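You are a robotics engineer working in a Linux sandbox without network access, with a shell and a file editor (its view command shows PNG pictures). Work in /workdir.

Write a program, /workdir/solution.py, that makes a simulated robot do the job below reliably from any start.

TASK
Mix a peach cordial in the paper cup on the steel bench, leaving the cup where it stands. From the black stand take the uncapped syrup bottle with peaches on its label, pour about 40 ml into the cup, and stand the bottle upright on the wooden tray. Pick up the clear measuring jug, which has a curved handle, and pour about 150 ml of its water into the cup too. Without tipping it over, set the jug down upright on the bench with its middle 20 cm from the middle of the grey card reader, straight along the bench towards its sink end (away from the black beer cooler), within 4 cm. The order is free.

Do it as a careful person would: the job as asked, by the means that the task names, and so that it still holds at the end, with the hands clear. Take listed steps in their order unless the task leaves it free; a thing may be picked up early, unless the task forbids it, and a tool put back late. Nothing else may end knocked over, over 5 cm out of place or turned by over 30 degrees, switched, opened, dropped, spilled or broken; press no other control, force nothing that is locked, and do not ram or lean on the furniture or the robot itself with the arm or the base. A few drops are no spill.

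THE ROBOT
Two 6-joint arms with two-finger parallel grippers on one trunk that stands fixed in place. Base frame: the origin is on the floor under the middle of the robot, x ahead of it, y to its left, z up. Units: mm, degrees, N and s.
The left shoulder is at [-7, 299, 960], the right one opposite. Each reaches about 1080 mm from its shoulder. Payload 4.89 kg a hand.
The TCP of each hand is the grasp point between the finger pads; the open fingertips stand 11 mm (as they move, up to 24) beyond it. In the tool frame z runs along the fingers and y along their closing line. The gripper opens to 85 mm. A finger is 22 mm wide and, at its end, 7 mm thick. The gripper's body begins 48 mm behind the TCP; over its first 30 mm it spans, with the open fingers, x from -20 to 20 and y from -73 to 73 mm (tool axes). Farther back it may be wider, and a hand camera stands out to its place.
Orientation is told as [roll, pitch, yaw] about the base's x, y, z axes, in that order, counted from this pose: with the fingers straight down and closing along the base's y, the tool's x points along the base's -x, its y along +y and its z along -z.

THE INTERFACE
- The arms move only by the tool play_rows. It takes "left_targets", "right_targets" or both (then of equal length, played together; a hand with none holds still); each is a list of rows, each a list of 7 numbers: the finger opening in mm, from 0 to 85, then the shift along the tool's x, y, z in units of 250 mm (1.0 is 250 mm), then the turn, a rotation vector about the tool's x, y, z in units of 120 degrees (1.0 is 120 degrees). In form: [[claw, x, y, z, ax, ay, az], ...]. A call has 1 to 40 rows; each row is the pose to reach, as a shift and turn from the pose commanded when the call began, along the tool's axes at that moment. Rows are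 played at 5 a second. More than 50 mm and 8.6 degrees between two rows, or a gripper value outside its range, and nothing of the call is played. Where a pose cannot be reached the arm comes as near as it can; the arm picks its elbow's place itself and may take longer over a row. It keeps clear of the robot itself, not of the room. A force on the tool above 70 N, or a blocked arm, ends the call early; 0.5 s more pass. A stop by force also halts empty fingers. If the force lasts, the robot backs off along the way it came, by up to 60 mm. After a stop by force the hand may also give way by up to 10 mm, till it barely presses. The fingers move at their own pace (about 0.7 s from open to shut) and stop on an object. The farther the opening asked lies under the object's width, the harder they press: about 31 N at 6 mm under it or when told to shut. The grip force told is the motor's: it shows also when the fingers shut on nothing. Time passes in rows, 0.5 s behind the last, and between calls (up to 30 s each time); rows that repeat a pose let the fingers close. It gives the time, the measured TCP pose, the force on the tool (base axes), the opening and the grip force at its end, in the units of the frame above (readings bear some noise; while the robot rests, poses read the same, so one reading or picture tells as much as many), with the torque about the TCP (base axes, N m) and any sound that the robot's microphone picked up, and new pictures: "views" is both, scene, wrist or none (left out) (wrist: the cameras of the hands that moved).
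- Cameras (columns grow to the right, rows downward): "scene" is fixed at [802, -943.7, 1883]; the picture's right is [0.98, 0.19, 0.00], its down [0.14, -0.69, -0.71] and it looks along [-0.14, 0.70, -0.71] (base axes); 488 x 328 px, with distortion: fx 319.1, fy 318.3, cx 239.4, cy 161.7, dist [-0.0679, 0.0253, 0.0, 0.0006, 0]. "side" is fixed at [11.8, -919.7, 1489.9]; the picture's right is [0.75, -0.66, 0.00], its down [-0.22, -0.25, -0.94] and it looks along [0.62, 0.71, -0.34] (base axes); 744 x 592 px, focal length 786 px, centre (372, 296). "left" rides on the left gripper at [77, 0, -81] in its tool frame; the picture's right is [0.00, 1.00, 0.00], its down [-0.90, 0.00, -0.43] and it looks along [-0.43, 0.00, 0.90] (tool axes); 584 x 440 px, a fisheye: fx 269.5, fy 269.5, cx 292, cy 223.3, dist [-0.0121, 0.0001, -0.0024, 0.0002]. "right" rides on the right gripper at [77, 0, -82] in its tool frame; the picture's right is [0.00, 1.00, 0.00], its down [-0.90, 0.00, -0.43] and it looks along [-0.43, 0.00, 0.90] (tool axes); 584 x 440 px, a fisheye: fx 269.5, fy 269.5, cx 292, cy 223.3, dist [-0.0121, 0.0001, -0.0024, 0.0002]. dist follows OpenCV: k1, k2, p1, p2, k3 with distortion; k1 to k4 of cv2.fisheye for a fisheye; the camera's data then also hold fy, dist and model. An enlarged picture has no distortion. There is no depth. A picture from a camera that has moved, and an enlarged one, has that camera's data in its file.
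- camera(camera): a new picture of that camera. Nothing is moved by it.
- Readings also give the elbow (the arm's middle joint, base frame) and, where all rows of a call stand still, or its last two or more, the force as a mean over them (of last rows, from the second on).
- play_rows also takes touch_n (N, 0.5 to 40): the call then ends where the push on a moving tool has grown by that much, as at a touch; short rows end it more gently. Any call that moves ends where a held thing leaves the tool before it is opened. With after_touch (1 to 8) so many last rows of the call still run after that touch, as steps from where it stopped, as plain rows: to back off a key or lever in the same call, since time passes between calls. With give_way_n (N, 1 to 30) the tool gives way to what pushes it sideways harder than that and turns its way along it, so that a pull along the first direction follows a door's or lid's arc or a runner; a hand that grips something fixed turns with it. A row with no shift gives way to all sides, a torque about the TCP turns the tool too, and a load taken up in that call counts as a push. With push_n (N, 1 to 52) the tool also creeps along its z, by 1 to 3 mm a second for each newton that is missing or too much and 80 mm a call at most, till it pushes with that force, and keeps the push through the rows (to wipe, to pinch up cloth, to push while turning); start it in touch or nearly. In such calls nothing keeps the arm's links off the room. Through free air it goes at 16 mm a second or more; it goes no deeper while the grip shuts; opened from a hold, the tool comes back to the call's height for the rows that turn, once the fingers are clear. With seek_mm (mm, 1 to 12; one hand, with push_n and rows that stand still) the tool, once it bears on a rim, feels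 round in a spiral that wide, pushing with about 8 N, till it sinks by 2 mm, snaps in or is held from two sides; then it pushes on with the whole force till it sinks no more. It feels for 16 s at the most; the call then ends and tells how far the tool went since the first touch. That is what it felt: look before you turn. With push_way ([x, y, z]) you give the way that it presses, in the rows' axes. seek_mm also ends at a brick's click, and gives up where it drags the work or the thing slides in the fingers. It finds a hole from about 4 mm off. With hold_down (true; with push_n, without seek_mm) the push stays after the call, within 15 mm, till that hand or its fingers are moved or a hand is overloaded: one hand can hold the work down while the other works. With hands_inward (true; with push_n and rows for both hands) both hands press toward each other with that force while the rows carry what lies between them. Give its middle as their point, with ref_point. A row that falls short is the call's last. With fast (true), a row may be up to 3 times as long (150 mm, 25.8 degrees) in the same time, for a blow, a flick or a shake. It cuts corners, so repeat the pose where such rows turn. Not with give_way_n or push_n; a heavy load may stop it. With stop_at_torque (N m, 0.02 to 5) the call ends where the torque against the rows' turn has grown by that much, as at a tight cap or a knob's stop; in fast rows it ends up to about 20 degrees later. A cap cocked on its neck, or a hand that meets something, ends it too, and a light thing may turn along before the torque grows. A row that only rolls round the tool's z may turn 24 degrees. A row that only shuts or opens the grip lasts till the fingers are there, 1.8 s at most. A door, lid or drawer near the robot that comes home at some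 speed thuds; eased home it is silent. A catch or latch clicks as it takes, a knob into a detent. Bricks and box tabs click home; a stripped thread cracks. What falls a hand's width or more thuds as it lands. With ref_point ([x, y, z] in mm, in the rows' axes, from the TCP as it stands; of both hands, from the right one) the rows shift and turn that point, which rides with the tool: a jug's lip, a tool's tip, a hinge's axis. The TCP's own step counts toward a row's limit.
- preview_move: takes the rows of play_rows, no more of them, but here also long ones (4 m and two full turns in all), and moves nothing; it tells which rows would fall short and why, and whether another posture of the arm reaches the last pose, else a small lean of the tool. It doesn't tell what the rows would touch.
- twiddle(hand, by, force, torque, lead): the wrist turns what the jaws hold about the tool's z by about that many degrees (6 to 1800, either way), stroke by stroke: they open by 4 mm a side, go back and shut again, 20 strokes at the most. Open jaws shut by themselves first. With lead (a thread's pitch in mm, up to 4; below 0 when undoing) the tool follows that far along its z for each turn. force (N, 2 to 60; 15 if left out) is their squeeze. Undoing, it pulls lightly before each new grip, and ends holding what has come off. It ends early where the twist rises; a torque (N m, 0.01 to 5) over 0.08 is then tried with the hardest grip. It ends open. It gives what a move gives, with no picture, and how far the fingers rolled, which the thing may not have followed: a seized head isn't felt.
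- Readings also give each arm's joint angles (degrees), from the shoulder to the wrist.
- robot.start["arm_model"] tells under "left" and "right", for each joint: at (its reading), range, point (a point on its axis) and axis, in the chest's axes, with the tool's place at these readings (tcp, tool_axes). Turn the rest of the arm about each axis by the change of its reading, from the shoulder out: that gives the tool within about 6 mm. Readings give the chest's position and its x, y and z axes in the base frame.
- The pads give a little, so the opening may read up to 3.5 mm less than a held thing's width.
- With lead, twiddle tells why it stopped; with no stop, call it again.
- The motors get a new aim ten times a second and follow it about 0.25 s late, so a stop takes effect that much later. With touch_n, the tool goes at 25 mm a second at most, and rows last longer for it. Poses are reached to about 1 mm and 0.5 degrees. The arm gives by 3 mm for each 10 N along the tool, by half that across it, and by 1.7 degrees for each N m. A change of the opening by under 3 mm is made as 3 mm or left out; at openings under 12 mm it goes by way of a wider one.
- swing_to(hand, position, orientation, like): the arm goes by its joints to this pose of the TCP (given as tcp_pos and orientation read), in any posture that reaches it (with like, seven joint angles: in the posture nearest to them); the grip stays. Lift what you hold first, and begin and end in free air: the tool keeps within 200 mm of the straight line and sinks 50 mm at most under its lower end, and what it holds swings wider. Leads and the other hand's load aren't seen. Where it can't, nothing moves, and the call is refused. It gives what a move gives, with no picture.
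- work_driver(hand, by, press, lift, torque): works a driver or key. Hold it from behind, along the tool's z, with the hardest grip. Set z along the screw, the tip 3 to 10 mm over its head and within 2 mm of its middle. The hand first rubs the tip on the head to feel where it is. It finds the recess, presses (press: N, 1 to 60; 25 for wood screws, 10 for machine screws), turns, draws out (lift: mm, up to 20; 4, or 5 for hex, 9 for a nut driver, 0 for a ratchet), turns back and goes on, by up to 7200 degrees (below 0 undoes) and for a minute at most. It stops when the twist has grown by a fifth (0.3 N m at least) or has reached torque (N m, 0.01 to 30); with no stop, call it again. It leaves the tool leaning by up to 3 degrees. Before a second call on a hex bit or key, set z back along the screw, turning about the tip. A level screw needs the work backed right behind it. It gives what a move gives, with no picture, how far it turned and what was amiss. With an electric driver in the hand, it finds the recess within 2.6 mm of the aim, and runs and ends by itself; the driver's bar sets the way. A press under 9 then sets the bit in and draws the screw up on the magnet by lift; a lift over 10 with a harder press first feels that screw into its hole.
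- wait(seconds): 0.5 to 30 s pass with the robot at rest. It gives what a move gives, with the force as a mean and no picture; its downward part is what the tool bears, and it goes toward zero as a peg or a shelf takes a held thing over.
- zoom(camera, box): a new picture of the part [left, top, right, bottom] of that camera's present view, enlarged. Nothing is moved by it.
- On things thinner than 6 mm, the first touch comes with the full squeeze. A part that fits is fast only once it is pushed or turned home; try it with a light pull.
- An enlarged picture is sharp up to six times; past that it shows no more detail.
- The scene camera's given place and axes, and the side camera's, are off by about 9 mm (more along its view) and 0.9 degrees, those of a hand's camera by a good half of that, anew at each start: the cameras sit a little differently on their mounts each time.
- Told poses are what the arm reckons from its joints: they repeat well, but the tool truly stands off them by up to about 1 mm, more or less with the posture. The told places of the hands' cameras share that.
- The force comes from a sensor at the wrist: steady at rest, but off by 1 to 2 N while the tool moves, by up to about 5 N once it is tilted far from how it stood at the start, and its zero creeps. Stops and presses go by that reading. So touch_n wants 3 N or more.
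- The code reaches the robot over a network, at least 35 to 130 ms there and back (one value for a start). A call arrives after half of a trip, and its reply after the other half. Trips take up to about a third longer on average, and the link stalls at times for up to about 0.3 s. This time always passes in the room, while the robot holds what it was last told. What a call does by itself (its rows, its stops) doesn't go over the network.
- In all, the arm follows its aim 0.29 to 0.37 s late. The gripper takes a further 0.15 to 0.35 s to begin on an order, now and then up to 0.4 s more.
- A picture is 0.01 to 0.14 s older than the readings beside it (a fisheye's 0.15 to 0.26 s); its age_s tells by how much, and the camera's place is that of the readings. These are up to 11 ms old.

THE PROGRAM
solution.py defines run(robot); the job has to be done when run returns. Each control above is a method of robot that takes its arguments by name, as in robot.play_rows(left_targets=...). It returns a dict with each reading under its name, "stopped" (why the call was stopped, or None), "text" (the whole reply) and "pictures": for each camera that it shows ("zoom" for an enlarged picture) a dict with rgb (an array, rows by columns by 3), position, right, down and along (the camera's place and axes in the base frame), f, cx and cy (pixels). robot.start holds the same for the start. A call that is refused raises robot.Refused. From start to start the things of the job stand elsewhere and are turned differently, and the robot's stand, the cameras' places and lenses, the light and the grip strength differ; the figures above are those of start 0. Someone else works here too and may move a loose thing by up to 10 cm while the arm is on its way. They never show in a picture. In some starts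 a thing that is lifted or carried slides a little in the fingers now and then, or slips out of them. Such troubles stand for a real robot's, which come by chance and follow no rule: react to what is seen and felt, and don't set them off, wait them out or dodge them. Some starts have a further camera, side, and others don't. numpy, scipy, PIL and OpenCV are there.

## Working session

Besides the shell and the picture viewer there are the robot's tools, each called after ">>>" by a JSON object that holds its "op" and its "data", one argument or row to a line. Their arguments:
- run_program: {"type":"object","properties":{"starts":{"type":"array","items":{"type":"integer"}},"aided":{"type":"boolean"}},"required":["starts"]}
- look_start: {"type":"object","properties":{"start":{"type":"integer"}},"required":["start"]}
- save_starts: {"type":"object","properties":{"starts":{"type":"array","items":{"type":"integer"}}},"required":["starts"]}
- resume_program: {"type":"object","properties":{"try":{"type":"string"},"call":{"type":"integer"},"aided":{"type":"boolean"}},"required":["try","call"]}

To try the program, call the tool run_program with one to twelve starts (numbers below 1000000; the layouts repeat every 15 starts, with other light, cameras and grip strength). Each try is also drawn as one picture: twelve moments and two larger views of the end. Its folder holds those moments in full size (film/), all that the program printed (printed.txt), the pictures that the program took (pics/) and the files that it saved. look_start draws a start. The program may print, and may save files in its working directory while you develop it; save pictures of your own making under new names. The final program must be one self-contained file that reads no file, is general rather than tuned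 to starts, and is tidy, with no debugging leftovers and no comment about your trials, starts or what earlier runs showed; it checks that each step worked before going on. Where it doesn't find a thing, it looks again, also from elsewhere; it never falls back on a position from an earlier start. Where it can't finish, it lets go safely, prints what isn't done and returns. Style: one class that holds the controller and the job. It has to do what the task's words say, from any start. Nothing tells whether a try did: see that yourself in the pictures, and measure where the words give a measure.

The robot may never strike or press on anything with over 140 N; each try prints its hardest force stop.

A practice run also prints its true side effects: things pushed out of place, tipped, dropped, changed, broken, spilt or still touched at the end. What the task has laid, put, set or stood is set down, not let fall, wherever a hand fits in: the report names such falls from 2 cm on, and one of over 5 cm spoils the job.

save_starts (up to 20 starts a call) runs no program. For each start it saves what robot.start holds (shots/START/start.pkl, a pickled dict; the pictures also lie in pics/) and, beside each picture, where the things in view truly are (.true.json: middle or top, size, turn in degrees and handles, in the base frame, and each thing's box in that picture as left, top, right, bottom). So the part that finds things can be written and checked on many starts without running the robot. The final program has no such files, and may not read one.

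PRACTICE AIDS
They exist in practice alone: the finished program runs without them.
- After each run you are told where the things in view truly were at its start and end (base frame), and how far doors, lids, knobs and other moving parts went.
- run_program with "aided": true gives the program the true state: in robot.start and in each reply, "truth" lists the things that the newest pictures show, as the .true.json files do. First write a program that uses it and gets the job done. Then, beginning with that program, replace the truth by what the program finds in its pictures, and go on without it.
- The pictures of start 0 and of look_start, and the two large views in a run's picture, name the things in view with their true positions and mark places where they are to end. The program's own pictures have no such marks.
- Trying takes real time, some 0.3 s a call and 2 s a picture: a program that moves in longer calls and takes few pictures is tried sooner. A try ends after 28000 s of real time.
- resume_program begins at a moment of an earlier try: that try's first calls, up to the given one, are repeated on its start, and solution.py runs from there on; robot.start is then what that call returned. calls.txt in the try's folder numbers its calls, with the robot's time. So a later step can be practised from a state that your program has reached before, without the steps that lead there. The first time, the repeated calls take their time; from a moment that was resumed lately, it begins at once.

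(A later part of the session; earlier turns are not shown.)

>>> {"op": "run_program", "data": {
  "starts": [16,26,34,19,22,23,24,25,28,30,32,35],
  "aided": true
}}

```text
start 16: the program ran to its end; ended at 457 s after 285 calls; force stops 0; side effects: none; picture: runs/024_start16/film.png
truly, at the start (base frame, mm): peach syrup bottle middle [766.0, 381.0, 1058.0], turned -48.0 degrees; paper cup middle [690.0, 108.0, 956.0], turned 79.0 degrees; serving tray top [926.0, -500.0, 909.0], turned 0.0 degrees; measuring jug middle [516.0, -424.0, 972.0], turned 18.0 degrees; steel work bench top [770.0, -510.0, 900.0], turned -90.0 degrees; card reader cancel key middle [508.0, -47.0, 925.0], slid to -0.0 (shut 0.0, open 2.0); card reader seven key middle [525.0, -47.0, 928.0], slid to -0.0 (shut 0.0, open 2.0); card reader zero key middle [508.0, -63.0, 925.0], slid to -0.0 (shut 0.0, open 2.0); card reader four key middle [541.0, -47.0, 931.0], slid to -0.0 (shut 0.0, open 2.0); card reader eight key middle [525.0, -63.0, 928.0], slid to -0.0 (shut 0.0, open 2.0); card reader one key middle [557.0, -47.0, 934.0], slid to -0.0 (shut 0.0, open 2.0); card reader five key middle [541.0, -63.0, 931.0], slid to -0.0 (shut 0.0, open 2.0); card reader enter key middle [508.0, -80.0, 925.0], slid to -0.0 (shut 0.0, open 2.0); card reader nine key middle [525.0, -80.0, 928.0], slid to -0.0 (shut 0.0, open 2.0); card reader two key middle [557.0, -63.0, 934.0], slid to -0.0 (shut 0.0, open 2.0); card reader six key middle [541.0, -80.0, 931.0], slid to -0.0 (shut 0.0, open 2.0)
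truly, at the end (base frame, mm): peach syrup bottle middle [924.0, -503.0, 1067.0], turned -125.0 degrees; paper cup middle [690.0, 108.0, 956.0], turned 79.0 degrees; serving tray top [926.0, -500.0, 909.0], turned 0.0 degrees; measuring jug middle [584.0, -267.0, 972.0], turned -50.0 degrees; steel work bench top [770.0, -510.0, 900.0], turned -90.0 degrees; chilled water tap handle middle [553.0, 548.0, 1339.0], turned to 0.0 degrees (shut 0.0, open 48.0); water flow lever middle [585.0, 513.0, 1274.0], turned to 80.0 degrees (shut 0.0, open 90.0)
truly, parts that move: card reader cancel key slides from 0 (shut) to 2 (open) mm: -0 at the start, -0 to -0 on the way, -0 at the end; card reader seven key slides from 0 (shut) to 2 (open) mm: -0 at the start, -0 to -0 on the way, -0 at the end; card reader zero key slides from 0 (shut) to 2 (open) mm: -0 at the start, -0 to -0 on the way, -0 at the end; card reader four key slides from 0 (shut) to 2 (open) mm: -0 at the start, -0 to -0 on the way, -0 at the end; card reader eight key slides from 0 (shut) to 2 (open) mm: -0 at the start, -0 to -0 on the way, -0 at the end; card reader one key slides from 0 (shut) to 2 (open) mm: -0 at the start, -0 to -0 on the way, -0 at the end; card reader five key slides from 0 (shut) to 2 (open) mm: -0 at the start, -0 to -0 on the way, -0 at the end; card reader enter key slides from 0 (shut) to 2 (open) mm: -0 at the start, -0 to -0 on the way, -0 at the end
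Done: 43 ml of syrup and 147 ml of water.

start 26: the program ran to its end; ended at 544 s after 324 calls; force stops 0; side effects: none; picture: runs/024_start26/film.png
truly, at the start (base frame, mm): peach syrup bottle middle [766.0, 381.0, 1058.0], turned -48.0 degrees; paper cup middle [616.0, 80.0, 956.0], turned 104.0 degrees; serving tray top [960.0, -475.0, 909.0], turned -90.0 degrees; measuring jug middle [565.0, -470.0, 972.0], turned 5.0 degrees; steel work bench top [770.0, -510.0, 900.0], turned -90.0 degrees; card reader enter key middle [555.0, -245.0, 925.0], slid to -0.0 (shut 0.0, open 2.0); card reader nine key middle [572.0, -245.0, 928.0], slid to -0.0 (shut 0.0, open 2.0); card reader zero key middle [555.0, -229.0, 925.0], slid to -0.0 (shut 0.0, open 2.0); card reader six key middle [588.0, -245.0, 931.0], slid to -0.0 (shut 0.0, open 2.0); card reader eight key middle [572.0, -229.0, 928.0], slid to -0.0 (shut 0.0, open 2.0); card reader three key middle [604.0, -245.0, 934.0], slid to -0.0 (shut 0.0, open 2.0); card reader cancel key middle [555.0, -212.0, 925.0], slid to -0.0 (shut 0.0, open 2.0); card reader five key middle [588.0, -229.0, 931.0], slid to -0.0 (shut 0.0, open 2.0); card reader seven key middle [572.0, -212.0, 928.0], slid to -0.0 (shut 0.0, open 2.0); card reader two key middle [604.0, -229.0, 934.0], slid to -0.0 (shut 0.0, open 2.0); card reader four key middle [588.0, -212.0, 931.0], slid to -0.0 (shut 0.0, open 2.0)
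truly, at the end (base frame, mm): peach syrup bottle middle [961.0, -476.0, 1067.0], turned -110.0 degrees; paper cup middle [616.0, 80.0, 956.0], turned 104.0 degrees; serving tray top [960.0, -475.0, 909.0], turned -90.0 degrees; measuring jug middle [628.0, -435.0, 972.0], turned -71.0 degrees; steel work bench top [770.0, -510.0, 900.0], turned -90.0 degrees; water flow lever middle [585.0, 513.0, 1274.0], turned to 80.0 degrees (shut 0.0, open 90.0)
truly, parts that move: card reader enter key slides from 0 (shut) to 2 (open) mm: -0 at the start, -0 to -0 on the way, -0 at the end; card reader nine key slides from 0 (shut) to 2 (open) mm: -0 at the start, -0 to -0 on the way, -0 at the end; card reader zero key slides from 0 (shut) to 2 (open) mm: -0 at the start, -0 to -0 on the way, -0 at the end; card reader six key slides from 0 (shut) to 2 (open) mm: -0 at the start, -0 to -0 on the way, -0 at the end; card reader eight key slides from 0 (shut) to 2 (open) mm: -0 at the start, -0 to -0 on the way, -0 at the end; card reader three key slides from 0 (shut) to 2 (open) mm: -0 at the start, -0 to -0 on the way, -0 at the end; card reader cancel key slides from 0 (shut) to 2 (open) mm: -0 at the start, -0 to -0 on the way, -0 at the end; card reader five key slides from 0 (shut) to 2 (open) mm: -0 at the start, -0 to -0 on the way, -0 at the end
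Done: 42 ml of syrup and 148 ml of water.

start 34: the program ran to its end; ended at 609 s after 347 calls; force stops 0; side effects: none; picture: runs/024_start34/film.png
truly, at the start (base frame, mm): peach syrup bottle middle [766.0, 381.0, 1058.0], turned -48.0 degrees; paper cup middle [701.0, 148.0, 956.0], turned -7.0 degrees; serving tray top [960.0, -475.0, 909.0], turned -90.0 degrees; measuring jug middle [617.0, -321.0, 972.0], turned 94.0 degrees; steel work bench top [770.0, -510.0, 900.0], turned -90.0 degrees
truly, at the end (base frame, mm): peach syrup bottle middle [961.0, -476.0, 1067.0], turned -132.0 degrees; paper cup middle [701.0, 148.0, 956.0], turned -7.0 degrees; serving tray top [960.0, -475.0, 909.0], turned -90.0 degrees; measuring jug middle [952.0, -164.0, 972.0], turned 73.0 degrees; steel work bench top [770.0, -510.0, 900.0], turned -90.0 degrees; chilled water tap handle middle [553.0, 548.0, 1339.0], turned to 0.0 degrees (shut 0.0, open 48.0); water flow lever middle [586.0, 513.0, 1274.0], turned to 80.0 degrees (shut 0.0, open 90.0)
truly, parts that move: chilled water tap handle turns from 0 (shut) to 48 (open) degrees: 0 at the start, 0 to 0 on the way, 0 at the end; water flow lever turns from 0 (shut) to 90 (open) degrees: 80 at the start, 80 to 80 on the way, 80 at the end; beer tap handle turns from 0 (shut) to 48 (open) degrees: 0 at the start, 0 to 0 on the way, 0 at the end; card reader cancel key slides from 0 (shut) to 2 (open) mm: -0 at the start, -0 to -0 on the way, -0 at the end; beer flow lever turns from 0 (shut) to 90 (open) degrees: 80 at the start, 80 to 80 on the way, 80 at the end; card reader zero key slides from 0 (shut) to 2 (open) mm: -0 at the start, -0 to -0 on the way, -0 at the end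; card reader enter key slides from 0 (shut) to 2 (open) mm: -0 at the start, -0 to -0 on the way, -0 at the end; card reader seven key slides from 0 (shut) to 2 (open) mm: -0 at the start, -0 to -0 on the way, -0 at the end
Done: 42 ml of syrup and 148 ml of water.

start 19: the program ran to its end; ended at 626 s after 358 calls; force stops 0; side effects: none; picture: runs/024_start19/film.png
truly, at the start (base frame, mm): peach syrup bottle middle [766.0, 381.0, 1058.0], turned -48.0 degrees; paper cup middle [701.0, 148.0, 956.0], turned -7.0 degrees; serving tray top [960.0, -475.0, 909.0], turned -90.0 degrees; measuring jug middle [617.0, -321.0, 972.0], turned 94.0 degrees; steel work bench top [770.0, -510.0, 900.0], turned -90.0 degrees
truly, at the end (base frame, mm): peach syrup bottle middle [965.0, -475.0, 1067.0], turned -148.0 degrees; paper cup middle [701.0, 148.0, 956.0], turned -7.0 degrees; serving tray top [960.0, -475.0, 909.0], turned -90.0 degrees; measuring jug middle [955.0, -163.0, 972.0], turned 71.0 degrees; steel work bench top [770.0, -510.0, 900.0], turned -90.0 degrees; chilled water tap handle middle [553.0, 548.0, 1339.0], turned to 0.0 degrees (shut 0.0, open 48.0); water flow lever middle [586.0, 513.0, 1274.0], turned to 80.0 degrees (shut 0.0, open 90.0)
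truly, parts that move: chilled water tap handle turns from 0 (shut) to 48 (open) degrees: 0 at the start, 0 to 0 on the way, 0 at the end; water flow lever turns from 0 (shut) to 90 (open) degrees: 80 at the start, 80 to 80 on the way, 80 at the end; beer tap handle turns from 0 (shut) to 48 (open) degrees: 0 at the start, 0 to 0 on the way, 0 at the end; beer flow lever turns from 0 (shut) to 90 (open) degrees: 80 at the start, 80 to 80 on the way, 80 at the end; card reader cancel key slides from 0 (shut) to 2 (open) mm: -0 at the start, -0 to -0 on the way, -0 at the end; card reader zero key slides from 0 (shut) to 2 (open) mm: -0 at the start, -0 to -0 on the way, -0 at the end; card reader enter key slides from 0 (shut) to 2 (open) mm: -0 at the start, -0 to -0 on the way, -0 at the end; card reader seven key slides from 0 (shut) to 2 (open) mm: -0 at the start, -0 to -0 on the way, -0 at the end
Done: 40 ml of syrup and 149 ml of water.

start 22: the program ran to its end; ended at 501 s after 311 calls; force stops 0; side effects: none; picture: runs/024_start22/film.png
truly, at the start (base frame, mm): peach syrup bottle middle [766.0, 331.0, 1058.0], turned -48.0 degrees; paper cup middle [531.0, 121.0, 956.0], turned -44.0 degrees; serving tray top [960.0, -525.0, 909.0], turned -90.0 degrees; measuring jug middle [590.0, -496.0, 972.0], turned -174.0 degrees; steel work bench top [770.0, -560.0, 900.0], turned -90.0 degrees; water flow lever middle [586.0, 463.0, 1274.0], turned to 80.0 degrees (shut 0.0, open 90.0); chilled water tap handle middle [553.0, 498.0, 1339.0], turned to 0.0 degrees (shut 0.0, open 48.0)
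truly, at the end (base frame, mm): peach syrup bottle middle [963.0, -526.0, 1067.0], turned -137.0 degrees; paper cup middle [531.0, 121.0, 956.0], turned -44.0 degrees; serving tray top [960.0, -525.0, 909.0], turned -90.0 degrees; measuring jug middle [818.0, -190.0, 972.0], turned -180.0 degrees; steel work bench top [770.0, -560.0, 900.0], turned -90.0 degrees; chilled water tap handle middle [553.0, 498.0, 1339.0], turned to 0.0 degrees (shut 0.0, open 48.0); water flow lever middle [586.0, 463.0, 1274.0], turned to 80.0 degrees (shut 0.0, open 90.0); beer tap handle middle [553.0, 583.0, 1345.0], turned to 0.0 degrees (shut 0.0, open 48.0)
truly, parts that move: water flow lever turns from 0 (shut) to 90 (open) degrees: 80 at the start, 80 to 80 on the way, 80 at the end; chilled water tap handle turns from 0 (shut) to 48 (open) degrees: 0 at the start, 0 to 0 on the way, 0 at the end; beer tap handle turns from 0 (shut) to 48 (open) degrees: 0 at the start, 0 to 0 on the way, 0 at the end; beer flow lever turns from 0 (shut) to 90 (open) degrees: 80 at the start, 80 to 80 on the way, 80 at the end; card reader cancel key slides from 0 (shut) to 2 (open) mm: -0 at the start, -0 to -0 on the way, -0 at the end; card reader zero key slides from 0 (shut) to 2 (open) mm: -0 at the start, -0 to -0 on the way, -0 at the end; card reader one key slides from 0 (shut) to 2 (open) mm: -0 at the start, -0 to -0 on the way, -0 at the end; card reader two key slides from 0 (shut) to 2 (open) mm: -0 at the start, -0 to -0 on the way, -0 at the end
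Done: 41 ml of syrup and 147 ml of water.

start 23: the program ran to its end; ended at 817 s after 415 calls; force stops 0; side effects: none; picture: runs/024_start23/film.png
truly, at the start (base frame, mm): peach syrup bottle middle [716.0, 381.0, 1058.0], turned -48.0 degrees; paper cup middle [433.0, -50.0, 956.0], turned -25.0 degrees; serving tray top [925.0, -469.0, 909.0], turned 87.0 degrees; measuring jug middle [603.0, -462.0, 972.0], turned 95.0 degrees; steel work bench top [720.0, -510.0, 900.0], turned -90.0 degrees; card reader enter key middle [531.0, 155.0, 925.0], slid to -0.0 (shut 0.0, open 2.0); card reader nine key middle [548.0, 155.0, 928.0], slid to -0.0 (shut 0.0, open 2.0); card reader eight key middle [548.0, 171.0, 928.0], slid to -0.0 (shut 0.0, open 2.0); card reader six key middle [564.0, 155.0, 931.0], slid to -0.0 (shut 0.0, open 2.0); card reader three key middle [580.0, 155.0, 934.0], slid to -0.0 (shut 0.0, open 2.0); water flow lever middle [535.0, 513.0, 1274.0], turned to 80.0 degrees (shut 0.0, open 90.0); card reader one key middle [580.0, 188.0, 934.0], slid to -0.0 (shut 0.0, open 2.0)
truly, at the end (base frame, mm): peach syrup bottle middle [930.0, -470.0, 1067.0], turned -114.0 degrees; paper cup middle [433.0, -50.0, 956.0], turned -25.0 degrees; serving tray top [925.0, -469.0, 909.0], turned 87.0 degrees; measuring jug middle [457.0, -247.0, 972.0], turned 112.0 degrees; steel work bench top [720.0, -510.0, 900.0], turned -90.0 degrees; water flow lever middle [535.0, 513.0, 1274.0], turned to 80.0 degrees (shut 0.0, open 90.0); chilled water tap handle middle [503.0, 548.0, 1339.0], turned to 0.0 degrees (shut 0.0, open 48.0); beer tap handle middle [503.0, 633.0, 1345.0], turned to 0.0 degrees (shut 0.0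, open 48.0)
truly, parts that move: card reader enter key slides from 0 (shut) to 2 (open) mm: -0 at the start, -0 to -0 on the way, -0 at the end; card reader nine key slides from 0 (shut) to 2 (open) mm: -0 at the start, -0 to -0 on the way, -0 at the end; card reader eight key slides from 0 (shut) to 2 (open) mm: -0 at the start, -0 to -0 on the way, -0 at the end; card reader six key slides from 0 (shut) to 2 (open) mm: -0 at the start, -0 to -0 on the way, -0 at the end; card reader three key slides from 0 (shut) to 2 (open) mm: -0 at the start, -0 to -0 on the way, -0 at the end; water flow lever turns from 0 (shut) to 90 (open) degrees: 80 at the start, 80 to 80 on the way, 80 at the end; card reader one key slides from 0 (shut) to 2 (open) mm: -0 at the start, -0 to -0 on the way, -0 at the end; chilled water tap handle turns from 0 (shut) to 48 (open) degrees: 0 at the start, 0 to 0 on the way, 0 at the end
add syrup: the bottle isn't where it was
add syrup: the bottle isn't where it was
[118] IN HAND bottle [ -0.1   0.9 -25.5] tilt 0 told 0 z 29 w 28.3
add syrup: the bottle has slipped in the left hand
[158] IN HAND bottle [  0.5  -0.4 -30.8] tilt 0 told 0 z 31 w 28.3
add syrup: the bottle has slipped in the left hand
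[198] IN HAND bottle [  2.7   1.1 -20.8] tilt 0 told 0 z 30 w 29.3
stand jug by reader: the jug has slipped in the right hand
stand jug by reader: there is no free way for the right arm
stand jug by reader: there is no room to take the jug
stand jug by reader: there is no room to take the jug
stand jug by reader: there is no room to take the jug
stand jug by reader: there is no room to take the jug
stand jug by reader: there is no room to take the jug
stand jug by reader: there is no room to take the jug
stand jug by reader: there is no room to take the jug
Not done: stand jug by reader

start 24: the program ran to its end; ended at 606 s after 362 calls; force stops 0; side effects: none; picture: runs/024_start24/film.png
truly, at the start (base frame, mm): peach syrup bottle middle [766.0, 381.0, 1058.0], turned -48.0 degrees; paper cup middle [568.0, 183.0, 956.0], turned 113.0 degrees; serving tray top [934.0, -456.0, 909.0], turned -11.0 degrees; measuring jug middle [624.0, -335.0, 972.0], turned -83.0 degrees; steel work bench top [770.0, -510.0, 900.0], turned -90.0 degrees; card reader enter key middle [667.0, 30.0, 925.0], slid to -0.0 (shut 0.0, open 2.0); card reader nine key middle [684.0, 30.0, 928.0], slid to -0.0 (shut 0.0, open 2.0); card reader six key middle [700.0, 30.0, 931.0], slid to -0.0 (shut 0.0, open 2.0); card reader zero key middle [667.0, 47.0, 925.0], slid to -0.0 (shut 0.0, open 2.0); card reader three key middle [716.0, 30.0, 934.0], slid to -0.0 (shut 0.0, open 2.0); card reader eight key middle [684.0, 47.0, 928.0], slid to -0.0 (shut 0.0, open 2.0); water flow lever middle [586.0, 513.0, 1274.0], turned to 80.0 degrees (shut 0.0, open 90.0); card reader five key middle [700.0, 47.0, 931.0], slid to -0.0 (shut 0.0, open 2.0); card reader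 cancel key middle [667.0, 63.0, 925.0], slid to -0.0 (shut 0.0, open 2.0); card reader two key middle [716.0, 47.0, 934.0], slid to -0.0 (shut 0.0, open 2.0); card reader seven key middle [684.0, 63.0, 928.0], slid to -0.0 (shut 0.0, open 2.0)
truly, at the end (base frame, mm): peach syrup bottle middle [935.0, -461.0, 1067.0], turned -113.0 degrees; paper cup middle [568.0, 183.0, 956.0], turned 113.0 degrees; serving tray top [934.0, -456.0, 909.0], turned -11.0 degrees; measuring jug middle [741.0, -162.0, 972.0], turned -60.0 degrees; steel work bench top [770.0, -510.0, 900.0], turned -90.0 degrees; chilled water tap handle middle [553.0, 548.0, 1339.0], turned to 0.0 degrees (shut 0.0, open 48.0)
truly, parts that move: card reader enter key slides from 0 (shut) to 2 (open) mm: -0 at the start, -0 to -0 on the way, -0 at the end; card reader nine key slides from 0 (shut) to 2 (open) mm: -0 at the start, -0 to -0 on the way, -0 at the end; card reader six key slides from 0 (shut) to 2 (open) mm: -0 at the start, -0 to -0 on the way, -0 at the end; card reader zero key slides from 0 (shut) to 2 (open) mm: -0 at the start, -0 to -0 on the way, -0 at the end; card reader three key slides from 0 (shut) to 2 (open) mm: -0 at the start, -0 to -0 on the way, -0 at the end; card reader eight key slides from 0 (shut) to 2 (open) mm: -0 at the start, -0 to -0 on the way, -0 at the end; water flow lever turns from 0 (shut) to 90 (open) degrees: 80 at the start, 80 to 80 on the way, 80 at the end; card reader five key slides from 0 (shut) to 2 (open) mm: -0 at the start, -0 to -0 on the way, -0 at the end
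add syrup: the bottle has slipped in the right hand
Done: 41 ml of syrup and 147 ml of water.

start 25: the program ran to its end; ended at 525 s after 321 calls; force stops 0; side effects: none; picture: runs/024_start25/film.png
truly, at the start (base frame, mm): peach syrup bottle middle [616.0, 431.0, 1058.0], turned -48.0 degrees; paper cup middle [373.0, 69.0, 956.0], turned -82.0 degrees; serving tray top [813.0, -360.0, 909.0], turned -91.0 degrees; measuring jug middle [539.0, -344.0, 972.0], turned 98.0 degrees; steel work bench top [620.0, -460.0, 900.0], turned -90.0 degrees; syrup bottle cap middle [701.0, 432.0, 1206.0], turned -28.0 degrees; card reader cancel key middle [606.0, 161.0, 925.0], slid to -0.0 (shut 0.0, open 2.0); card reader seven key middle [623.0, 161.0, 928.0], slid to -0.0 (shut 0.0, open 2.0); tall beer glass middle [538.0, 451.0, 979.0], turned 75.0 degrees; card reader zero key middle [606.0, 145.0, 925.0], slid to -0.0 (shut 0.0, open 2.0); card reader four key middle [639.0, 161.0, 931.0], slid to -0.0 (shut 0.0, open 2.0); card reader eight key middle [623.0, 145.0, 928.0], slid to -0.0 (shut 0.0, open 2.0); card reader enter key middle [606.0, 128.0, 925.0], slid to -0.0 (shut 0.0, open 2.0); card reader five key middle [639.0, 145.0, 931.0], slid to -0.0 (shut 0.0, open 2.0); card reader one key middle [655.0, 161.0, 934.0], slid to -0.0 (shut 0.0, open 2.0); card reader nine key middle [623.0, 128.0, 928.0], slid to -0.0 (shut 0.0, open 2.0)
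truly, at the end (base frame, mm): peach syrup bottle middle [839.0, -363.0, 1067.0], turned -128.0 degrees; paper cup middle [373.0, 69.0, 956.0], turned -82.0 degrees; serving tray top [813.0, -360.0, 909.0], turned -91.0 degrees; measuring jug middle [676.0, -48.0, 972.0], turned 130.0 degrees; steel work bench top [620.0, -460.0, 900.0], turned -90.0 degrees; water flow lever middle [436.0, 563.0, 1274.0], turned to 80.0 degrees (shut 0.0, open 90.0); chilled water tap handle middle [403.0, 598.0, 1339.0], turned to 0.0 degrees (shut 0.0, open 48.0); beer tap handle middle [403.0, 683.0, 1345.0], turned to 0.0 degrees (shut 0.0, open 48.0)
truly, parts that move: card reader cancel key slides from 0 (shut) to 2 (open) mm: -0 at the start, -0 to -0 on the way, -0 at the end; card reader seven key slides from 0 (shut) to 2 (open) mm: -0 at the start, -0 to -0 on the way, -0 at the end; card reader zero key slides from 0 (shut) to 2 (open) mm: -0 at the start, -0 to -0 on the way, -0 at the end; card reader four key slides from 0 (shut) to 2 (open) mm: -0 at the start, -0 to -0 on the way, -0 at the end; card reader eight key slides from 0 (shut) to 2 (open) mm: -0 at the start, -0 to -0 on the way, -0 at the end; card reader enter key slides from 0 (shut) to 2 (open) mm: -0 at the start, -0 to -0 on the way, -0 at the end; card reader five key slides from 0 (shut) to 2 (open) mm: -0 at the start, -0 to -0 on the way, -0 at the end; card reader one key slides from 0 (shut) to 2 (open) mm: -0 at the start, -0 to -0 on the way, -0 at the end
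Done: 41 ml of syrup and 151 ml of water.

start 28: the program ran to its end; ended at 699 s after 396 calls; force stops 0; side effects: none; picture: runs/024_start28/film.png
truly, at the start (base frame, mm): peach syrup bottle middle [766.0, 431.0, 1058.0], turned -48.0 degrees; paper cup middle [595.0, 246.0, 956.0], turned 157.0 degrees; serving tray top [926.0, -366.0, 909.0], turned 96.0 degrees; measuring jug middle [642.0, -260.0, 972.0], turned -89.0 degrees; steel work bench top [770.0, -460.0, 900.0], turned -90.0 degrees
truly, at the end (base frame, mm): peach syrup bottle middle [937.0, -367.0, 1067.0], turned -125.0 degrees; paper cup middle [595.0, 246.0, 956.0], turned 157.0 degrees; serving tray top [926.0, -366.0, 909.0], turned 96.0 degrees; measuring jug middle [764.0, -32.0, 972.0], turned 131.0 degrees; steel work bench top [770.0, -460.0, 900.0], turned -90.0 degrees; water flow lever middle [585.0, 563.0, 1274.0], turned to 80.0 degrees (shut 0.0, open 90.0); chilled water tap handle middle [553.0, 598.0, 1339.0], turned to 0.0 degrees (shut 0.0, open 48.0)
truly, parts that move: water flow lever turns from 0 (shut) to 90 (open) degrees: 80 at the start, 80 to 80 on the way, 80 at the end; chilled water tap handle turns from 0 (shut) to 48 (open) degrees: 0 at the start, 0 to 0 on the way, 0 at the end; beer tap handle turns from 0 (shut) to 48 (open) degrees: 0 at the start, 0 to 0 on the way, 0 at the end; card reader seven key slides from 0 (shut) to 2 (open) mm: -0 at the start, -0 to -0 on the way, -0 at the end; card reader four key slides from 0 (shut) to 2 (open) mm: -0 at the start, -0 to -0 on the way, -0 at the end; card reader one key slides from 0 (shut) to 2 (open) mm: -0 at the start, -0 to -0 on the way, -0 at the end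; card reader two key slides from 0 (shut) to 2 (open) mm: -0 at the start, -0 to -0 on the way, -0 at the end; card reader cancel key slides from 0 (shut) to 2 (open) mm: -0 at the start, -0 to -0 on the way, -0 at the end
Done: 41 ml of syrup and 149 ml of water.

start 30: the program ran to its end; ended at 505 s after 308 calls; force stops 0; side effects: none; picture: runs/024_start30/film.png
truly, at the start (base frame, mm): peach syrup bottle middle [766.0, 381.0, 1058.0], turned -48.0 degrees; paper cup middle [699.0, 121.0, 956.0], turned 103.0 degrees; serving tray top [960.0, -475.0, 909.0], turned -90.0 degrees; measuring jug middle [590.0, -212.0, 972.0], turned 4.0 degrees; steel work bench top [770.0, -510.0, 900.0], turned -90.0 degrees
truly, at the end (base frame, mm): peach syrup bottle middle [960.0, -476.0, 1067.0], turned -159.0 degrees; paper cup middle [699.0, 121.0, 956.0], turned 103.0 degrees; serving tray top [960.0, -475.0, 909.0], turned -90.0 degrees; measuring jug middle [701.0, -293.0, 972.0], turned -51.0 degrees; steel work bench top [770.0, -510.0, 900.0], turned -90.0 degrees; chilled water tap handle middle [553.0, 548.0, 1339.0], turned to 0.0 degrees (shut 0.0, open 48.0); water flow lever middle [585.0, 513.0, 1274.0], turned to 80.0 degrees (shut 0.0, open 90.0)
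truly, parts that move: chilled water tap handle turns from 0 (shut) to 48 (open) degrees: 0 at the start, 0 to 0 on the way, 0 at the end; water flow lever turns from 0 (shut) to 90 (open) degrees: 80 at the start, 80 to 80 on the way, 80 at the end; card reader cancel key slides from 0 (shut) to 2 (open) mm: -0 at the start, -0 to -0 on the way, -0 at the end; card reader enter key slides from 0 (shut) to 2 (open) mm: -0 at the start, -0 to -0 on the way, -0 at the end; card reader zero key slides from 0 (shut) to 2 (open) mm: -0 at the start, -0 to -0 on the way, -0 at the end; card reader nine key slides from 0 (shut) to 2 (open) mm: -0 at the start, -0 to -0 on the way, -0 at the end; card reader eight key slides from 0 (shut) to 2 (open) mm: -0 at the start, -0 to -0 on the way, -0 at the end; card reader six key slides from 0 (shut) to 2 (open) mm: -0 at the start, -0 to -0 on the way, -0 at the end
Done: 38 ml of syrup and 150 ml of water.

start 32: the program ran to its end; ended at 514 s after 313 calls; force stops 0; side effects: none; picture: runs/024_start32/film.png
truly, at the start (base frame, mm): peach syrup bottle middle [766.0, 481.0, 1058.0], turned -48.0 degrees; paper cup middle [573.0, 78.0, 956.0], turned 1.0 degrees; serving tray top [998.0, -336.0, 909.0], turned 91.0 degrees; measuring jug middle [578.0, -349.0, 972.0], turned 5.0 degrees; steel work bench top [770.0, -410.0, 900.0], turned -90.0 degrees; card reader cancel key middle [514.0, -53.0, 925.0], slid to -0.0 (shut 0.0, open 2.0); card reader seven key middle [531.0, -53.0, 928.0], slid to -0.0 (shut 0.0, open 2.0); card reader four key middle [547.0, -53.0, 931.0], slid to -0.0 (shut 0.0, open 2.0); card reader one key middle [563.0, -53.0, 934.0], slid to -0.0 (shut 0.0,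 open 2.0); card reader enter key middle [514.0, -86.0, 925.0], slid to -0.0 (shut 0.0, open 2.0); card reader nine key middle [531.0, -86.0, 928.0], slid to -0.0 (shut 0.0, open 2.0); card reader zero key middle [514.0, -69.0, 925.0], slid to -0.0 (shut 0.0, open 2.0); card reader eight key middle [531.0, -69.0, 928.0], slid to -0.0 (shut 0.0, open 2.0); card reader six key middle [547.0, -86.0, 931.0], slid to -0.0 (shut 0.0, open 2.0); card reader five key middle [547.0, -69.0, 931.0], slid to -0.0 (shut 0.0, open 2.0); card reader two key middle [563.0, -69.0, 934.0], slid to -0.0 (shut 0.0, open 2.0)
truly, at the end (base frame, mm): peach syrup bottle middle [1005.0, -340.0, 1067.0], turned -129.0 degrees; paper cup middle [573.0, 78.0, 956.0], turned 1.0 degrees; serving tray top [998.0, -336.0, 909.0], turned 91.0 degrees; measuring jug middle [591.0, -272.0, 972.0], turned -32.0 degrees; steel work bench top [770.0, -410.0, 900.0], turned -90.0 degrees
truly, parts that move: card reader cancel key slides from 0 (shut) to 2 (open) mm: -0 at the start, -0 to -0 on the way, -0 at the end; card reader seven key slides from 0 (shut) to 2 (open) mm: -0 at the start, -0 to -0 on the way, -0 at the end; card reader four key slides from 0 (shut) to 2 (open) mm: -0 at the start, -0 to -0 on the way, -0 at the end; card reader one key slides from 0 (shut) to 2 (open) mm: -0 at the start, -0 to -0 on the way, -0 at the end; card reader enter key slides from 0 (shut) to 2 (open) mm: -0 at the start, -0 to -0 on the way, -0 at the end; card reader nine key slides from 0 (shut) to 2 (open) mm: -0 at the start, -0 to -0 on the way, -0 at the end; card reader zero key slides from 0 (shut) to 2 (open) mm: -0 at the start, -0 to -0 on the way, -0 at the end; card reader eight key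 slides from 0 (shut) to 2 (open) mm: -0 at the start, -0 to -0 on the way, -0 at the end
Done: 42 ml of syrup and 148 ml of water.

start 35: the program ran to its end; ended at 679 s after 418 calls; force stops 0; side effects: none; picture: runs/024_start35/film.png
truly, at the start (base frame, mm): peach syrup bottle middle [766.0, 381.0, 1058.0], turned -48.0 degrees; paper cup middle [586.0, 190.0, 956.0], turned -82.0 degrees; serving tray top [966.0, -410.0, 909.0], turned -90.0 degrees; measuring jug middle [499.0, -366.0, 972.0], turned -84.0 degrees; steel work bench top [770.0, -510.0, 900.0], turned -90.0 degrees; card reader seven key middle [506.0, -19.0, 928.0], slid to -0.0 (shut 0.0, open 2.0); card reader four key middle [522.0, -19.0, 931.0], slid to -0.0 (shut 0.0, open 2.0); card reader cancel key middle [489.0, -19.0, 925.0], slid to -0.0 (shut 0.0, open 2.0); card reader one key middle [538.0, -19.0, 934.0], slid to -0.0 (shut 0.0, open 2.0); card reader eight key middle [506.0, -36.0, 928.0], slid to -0.0 (shut 0.0, open 2.0); card reader five key middle [522.0, -36.0, 931.0], slid to -0.0 (shut 0.0, open 2.0); card reader zero key middle [489.0, -36.0, 925.0], slid to -0.0 (shut 0.0, open 2.0); card reader two key middle [538.0, -36.0, 934.0], slid to -0.0 (shut 0.0, open 2.0); card reader nine key middle [506.0, -52.0, 928.0], slid to -0.0 (shut 0.0, open 2.0); card reader six key middle [522.0, -52.0, 931.0], slid to -0.0 (shut 0.0, open 2.0); card reader enter key middle [489.0, -52.0, 925.0], slid to -0.0 (shut 0.0, open 2.0)
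truly, at the end (base frame, mm): peach syrup bottle middle [970.0, -405.0, 1067.0], turned -113.0 degrees; paper cup middle [586.0, 190.0, 956.0], turned -82.0 degrees; serving tray top [966.0, -410.0, 909.0], turned -90.0 degrees; measuring jug middle [556.0, -230.0, 972.0], turned 170.0 degrees; steel work bench top [770.0, -510.0, 900.0], turned -90.0 degrees; chilled water tap handle middle [553.0, 548.0, 1339.0], turned to 0.0 degrees (shut 0.0, open 48.0); water flow lever middle [585.0, 513.0, 1274.0], turned to 80.0 degrees (shut 0.0, open 90.0)
truly, parts that move: card reader seven key slides from 0 (shut) to 2 (open) mm: -0 at the start, -0 to -0 on the way, -0 at the end; card reader four key slides from 0 (shut) to 2 (open) mm: -0 at the start, -0 to -0 on the way, -0 at the end; card reader cancel key slides from 0 (shut) to 2 (open) mm: -0 at the start, -0 to -0 on the way, -0 at the end; card reader one key slides from 0 (shut) to 2 (open) mm: -0 at the start, -0 to -0 on the way, -0 at the end; card reader eight key slides from 0 (shut) to 2 (open) mm: -0 at the start, -0 to -0 on the way, -0 at the end; card reader five key slides from 0 (shut) to 2 (open) mm: -0 at the start, -0 to -0 on the way, -0 at the end; card reader zero key slides from 0 (shut) to 2 (open) mm: -0 at the start, -0 to -0 on the way, -0 at the end; card reader two key slides from 0 (shut) to 2 (open) mm: -0 at the start, -0 to -0 on the way, -0 at the end
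[321] see cup 0.00 [556.4 158. ] 0 err [-29.6 -32. ] REJECTED
[321] see cup 0.00 [526.3 134. ] 0 err [-59.7 -56. ] REJECTED
[321] see cup 0.00 [436.9  47.1] 0 err [-149.1 -142.9] REJECTED
stand jug by reader: the jug has slipped in the right hand
stand jug by reader: the right hand has missed the jug
stand jug by reader: the right hand has missed the jug
Done: 37 ml of syrup and 151 ml of water.
```

```bash
cd /workdir && ls && wc -l src/*.py && cat runs/024_start23/log.txt | cut -c1-200 | head -300
```

```text
__pycache__
_dev.py
dev.py
ed.py
fake.py
geo.py
kin.py
lib0.py
mk.sh
mont.py
pics
pics.py
runs
shots
solution.py
src
start0
t1.py
t10.py
t11.py
t12.py
t13.py
t14.py
t15.py
t16.py
t17.py
t18.py
t18b.py
t19.py
t2.py
t20.py
t3.py
t4.py
t5.py
t6.py
t7.py
t8.py
t9.py
truth.py
v
   476 src/a_geom.py
   315 src/b_find.py
   165 src/b_view.py
   247 src/c_motion.py
   142 src/d_look.py
    76 src/d_plan.py
   452 src/e_job.py
    35 src/x_dump.py
    50 src/x_exp.py
    79 src/x_exp2.py
    41 src/x_grip.py
    29 src/x_prev.py
    19 src/x_prof.py
    20 src/x_survey.py
    66 src/z_debug.py
  2212 total
[36] see jug 0.08 [ 603.6 -478.2] 150 err [-0.7 -1.6] 55 
[36] see bottle 0.52 [718.6 380.8] 0 err [ 2.6 -0.2] 
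[52] room [360. 240.   0.] 0.0 cpu 12
[72] see bottle 0.53 [709.8 378.4] 0 err [-6.2 -2.6] REJECTED
add syrup: the bottle isn't where it was
[84] see bottle 0.77 [712.6 379.2] 0 err [-3.4 -1.8] 
[90] see bottle 0.54 [714.8 380.6] 0 err [-1.2 -0.4] REJECTED
add syrup: the bottle isn't where it was
[108] see bottle 0.60 [715.8 381.6] 0 err [-0.2  0.6] 
[118] IN HAND bottle [ -0.1   0.9 -25.5] tilt 0 told 0 z 29 w 28.3
[119] SLID bottle [-24.   0.]
[120] IN HAND bottle [-0.2  1.  -0.8] tilt 0 told 0 z 5 w 28.3
[125] release left [718.  381.5 901. ] 28.3
add syrup: the bottle has slipped in the left hand
[158] IN HAND bottle [  0.5  -0.4 -30.8] tilt 0 told 0 z 31 w 28.3
[159] SLID bottle [-28.5   0. ]
[160] IN HAND bottle [ 0.4 -0.2 -2.3] tilt 0 told 0 z 2 w 28.3
[165] release left [715.8 382.7 902.3] 28.3
add syrup: the bottle has slipped in the left hand
[198] IN HAND bottle [  2.7   1.1 -20.8] tilt 0 told 0 z 30 w 29.3
[199] SLID bottle [-18.   0.]
[201] IN HAND bottle [ 3.8  1.1 -3. ] tilt 0 told 0 z 30 w 29.3
[201] picked bottle left w 29.3 N 6.8
[223] SLID bottle [-15.   0.]
[228] carried 3.8/18 4.3/18 5.7/15 6.1/15
[234] release left [809.5  69.4 906.7] 28.9
[275] IN HAND bottle [ 0.8  0.3 -5.7] tilt 1 told 0 z 30 w 73.2
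[276] SLID bottle [-4.5  0. ]
[277] IN HAND bottle [ 1.7 -0.2 -1.2] tilt 1 told 0 z 29 w 73.2
[277] picked bottle right w 73.2 N 6.5
[307] carried 5.9/4 5.9/4 6.2/4
[315] way 160 -90
 81.6:0(29) 89.6:0(28) 90.3:0(29) 91.0:0(28) 91.7:0(30) 92.4:0(28) 93.1:0(29) 93.8:0(27) 94.5:0(28) 95.2:0(28) 95.9:0(31) 96.6:0(27) 97.3:0(30) 98.0:0(33) 98.7:0(37) 99.4:3(90) 100.0:10(83) 100.2:18(9
 90.8:41(92)
[400] carried 5.5/4 5.6/4 5.6/4 5.4/4 5.4/4
[407] touch [-0.4, 2.9, -3.3] z 11
[409] release right [ 928.1 -470.7  910.7] 73.2
[418] see tray 0.59 [ 923.7 -474.6] 87 err [-1.3 -5.6] -0 
[435] see jug 0.54 [ 602.7 -478.8] 95 err [-1.6 -2.2] 0 
[448] IN HAND jug [ 1.5 -3.1 -3. ] tilt 3 told 1 z 29 w 10.1
[449] picked jug right w 10.1 N 4.8
[487] IN HAND jug [ 1.5 -6.8 -7.4] tilt 3 told 0 z 29 w 10.1
[489] SLID jug [-3.  0.]
[496] SLID jug [-8.  0.]
[501] carried 4.9/-0 4.9/-0 4.9/-0 4.4/3 4.7/8 4.5/8
[509] way 330 180
 46.3:43(96)[516] IN HAND jug [  1.1  -8.2 -11.3] tilt 57 told 54 z 115 w 9.7
[516] SLID jug [-12.   0.]
 54.3:42(97)[517] IN HAND jug [ 1.5 -7.1 -7. ] tilt 58 told 55 z 118 w 9.7
 55.3:42(97) 56.3:43(96) 57.3:38(99) 58.3:-(44)
[521] IN HAND jug [  1.3  -7.  -11.1] tilt 53 told 51 z 104 w 9.7
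 50.3:55(98) 58.3:56(99) 59.3:63(99) 60.3:77(92) 61.3:88(96) 62.3:104(94) 63.0:121(96) 63.3:135(95) 63.4:146(98) 63.5:153(95) 63.7:159(98) 64.0:163(97) 64.3:167(99) 64.6:172(98) 64.9:177(96) 65.2:181(
 56.3:188(98)
[564] SLID jug [-21.   0.]
[565] IN HAND jug [ 1.6 -7.4 -3. ] tilt 6 told 0 z 30 w 10.1
[585] release right [ 457.  -262.9  905.9] 9.7
[587] MOVED jug [ 462.7 -259.5  976. ] -> [ 462.5 -260.6  972. ] yaw 113.0 112.0 tilt 0 tcp dist [641, 102]
stand jug by reader: the jug has slipped in the right hand
stand jug by reader: there is no free way for the right arm
stand jug by reader: there is no room to take the jug
stand jug by reader: there is no room to take the jug
stand jug by reader: there is no room to take the jug
stand jug by reader: there is no room to take the jug
stand jug by reader: there is no room to take the jug
stand jug by reader: there is no room to take the jug
stand jug by reader: there is no room to take the jug
Not done: stand jug by reader
[817] end cpu 204
```

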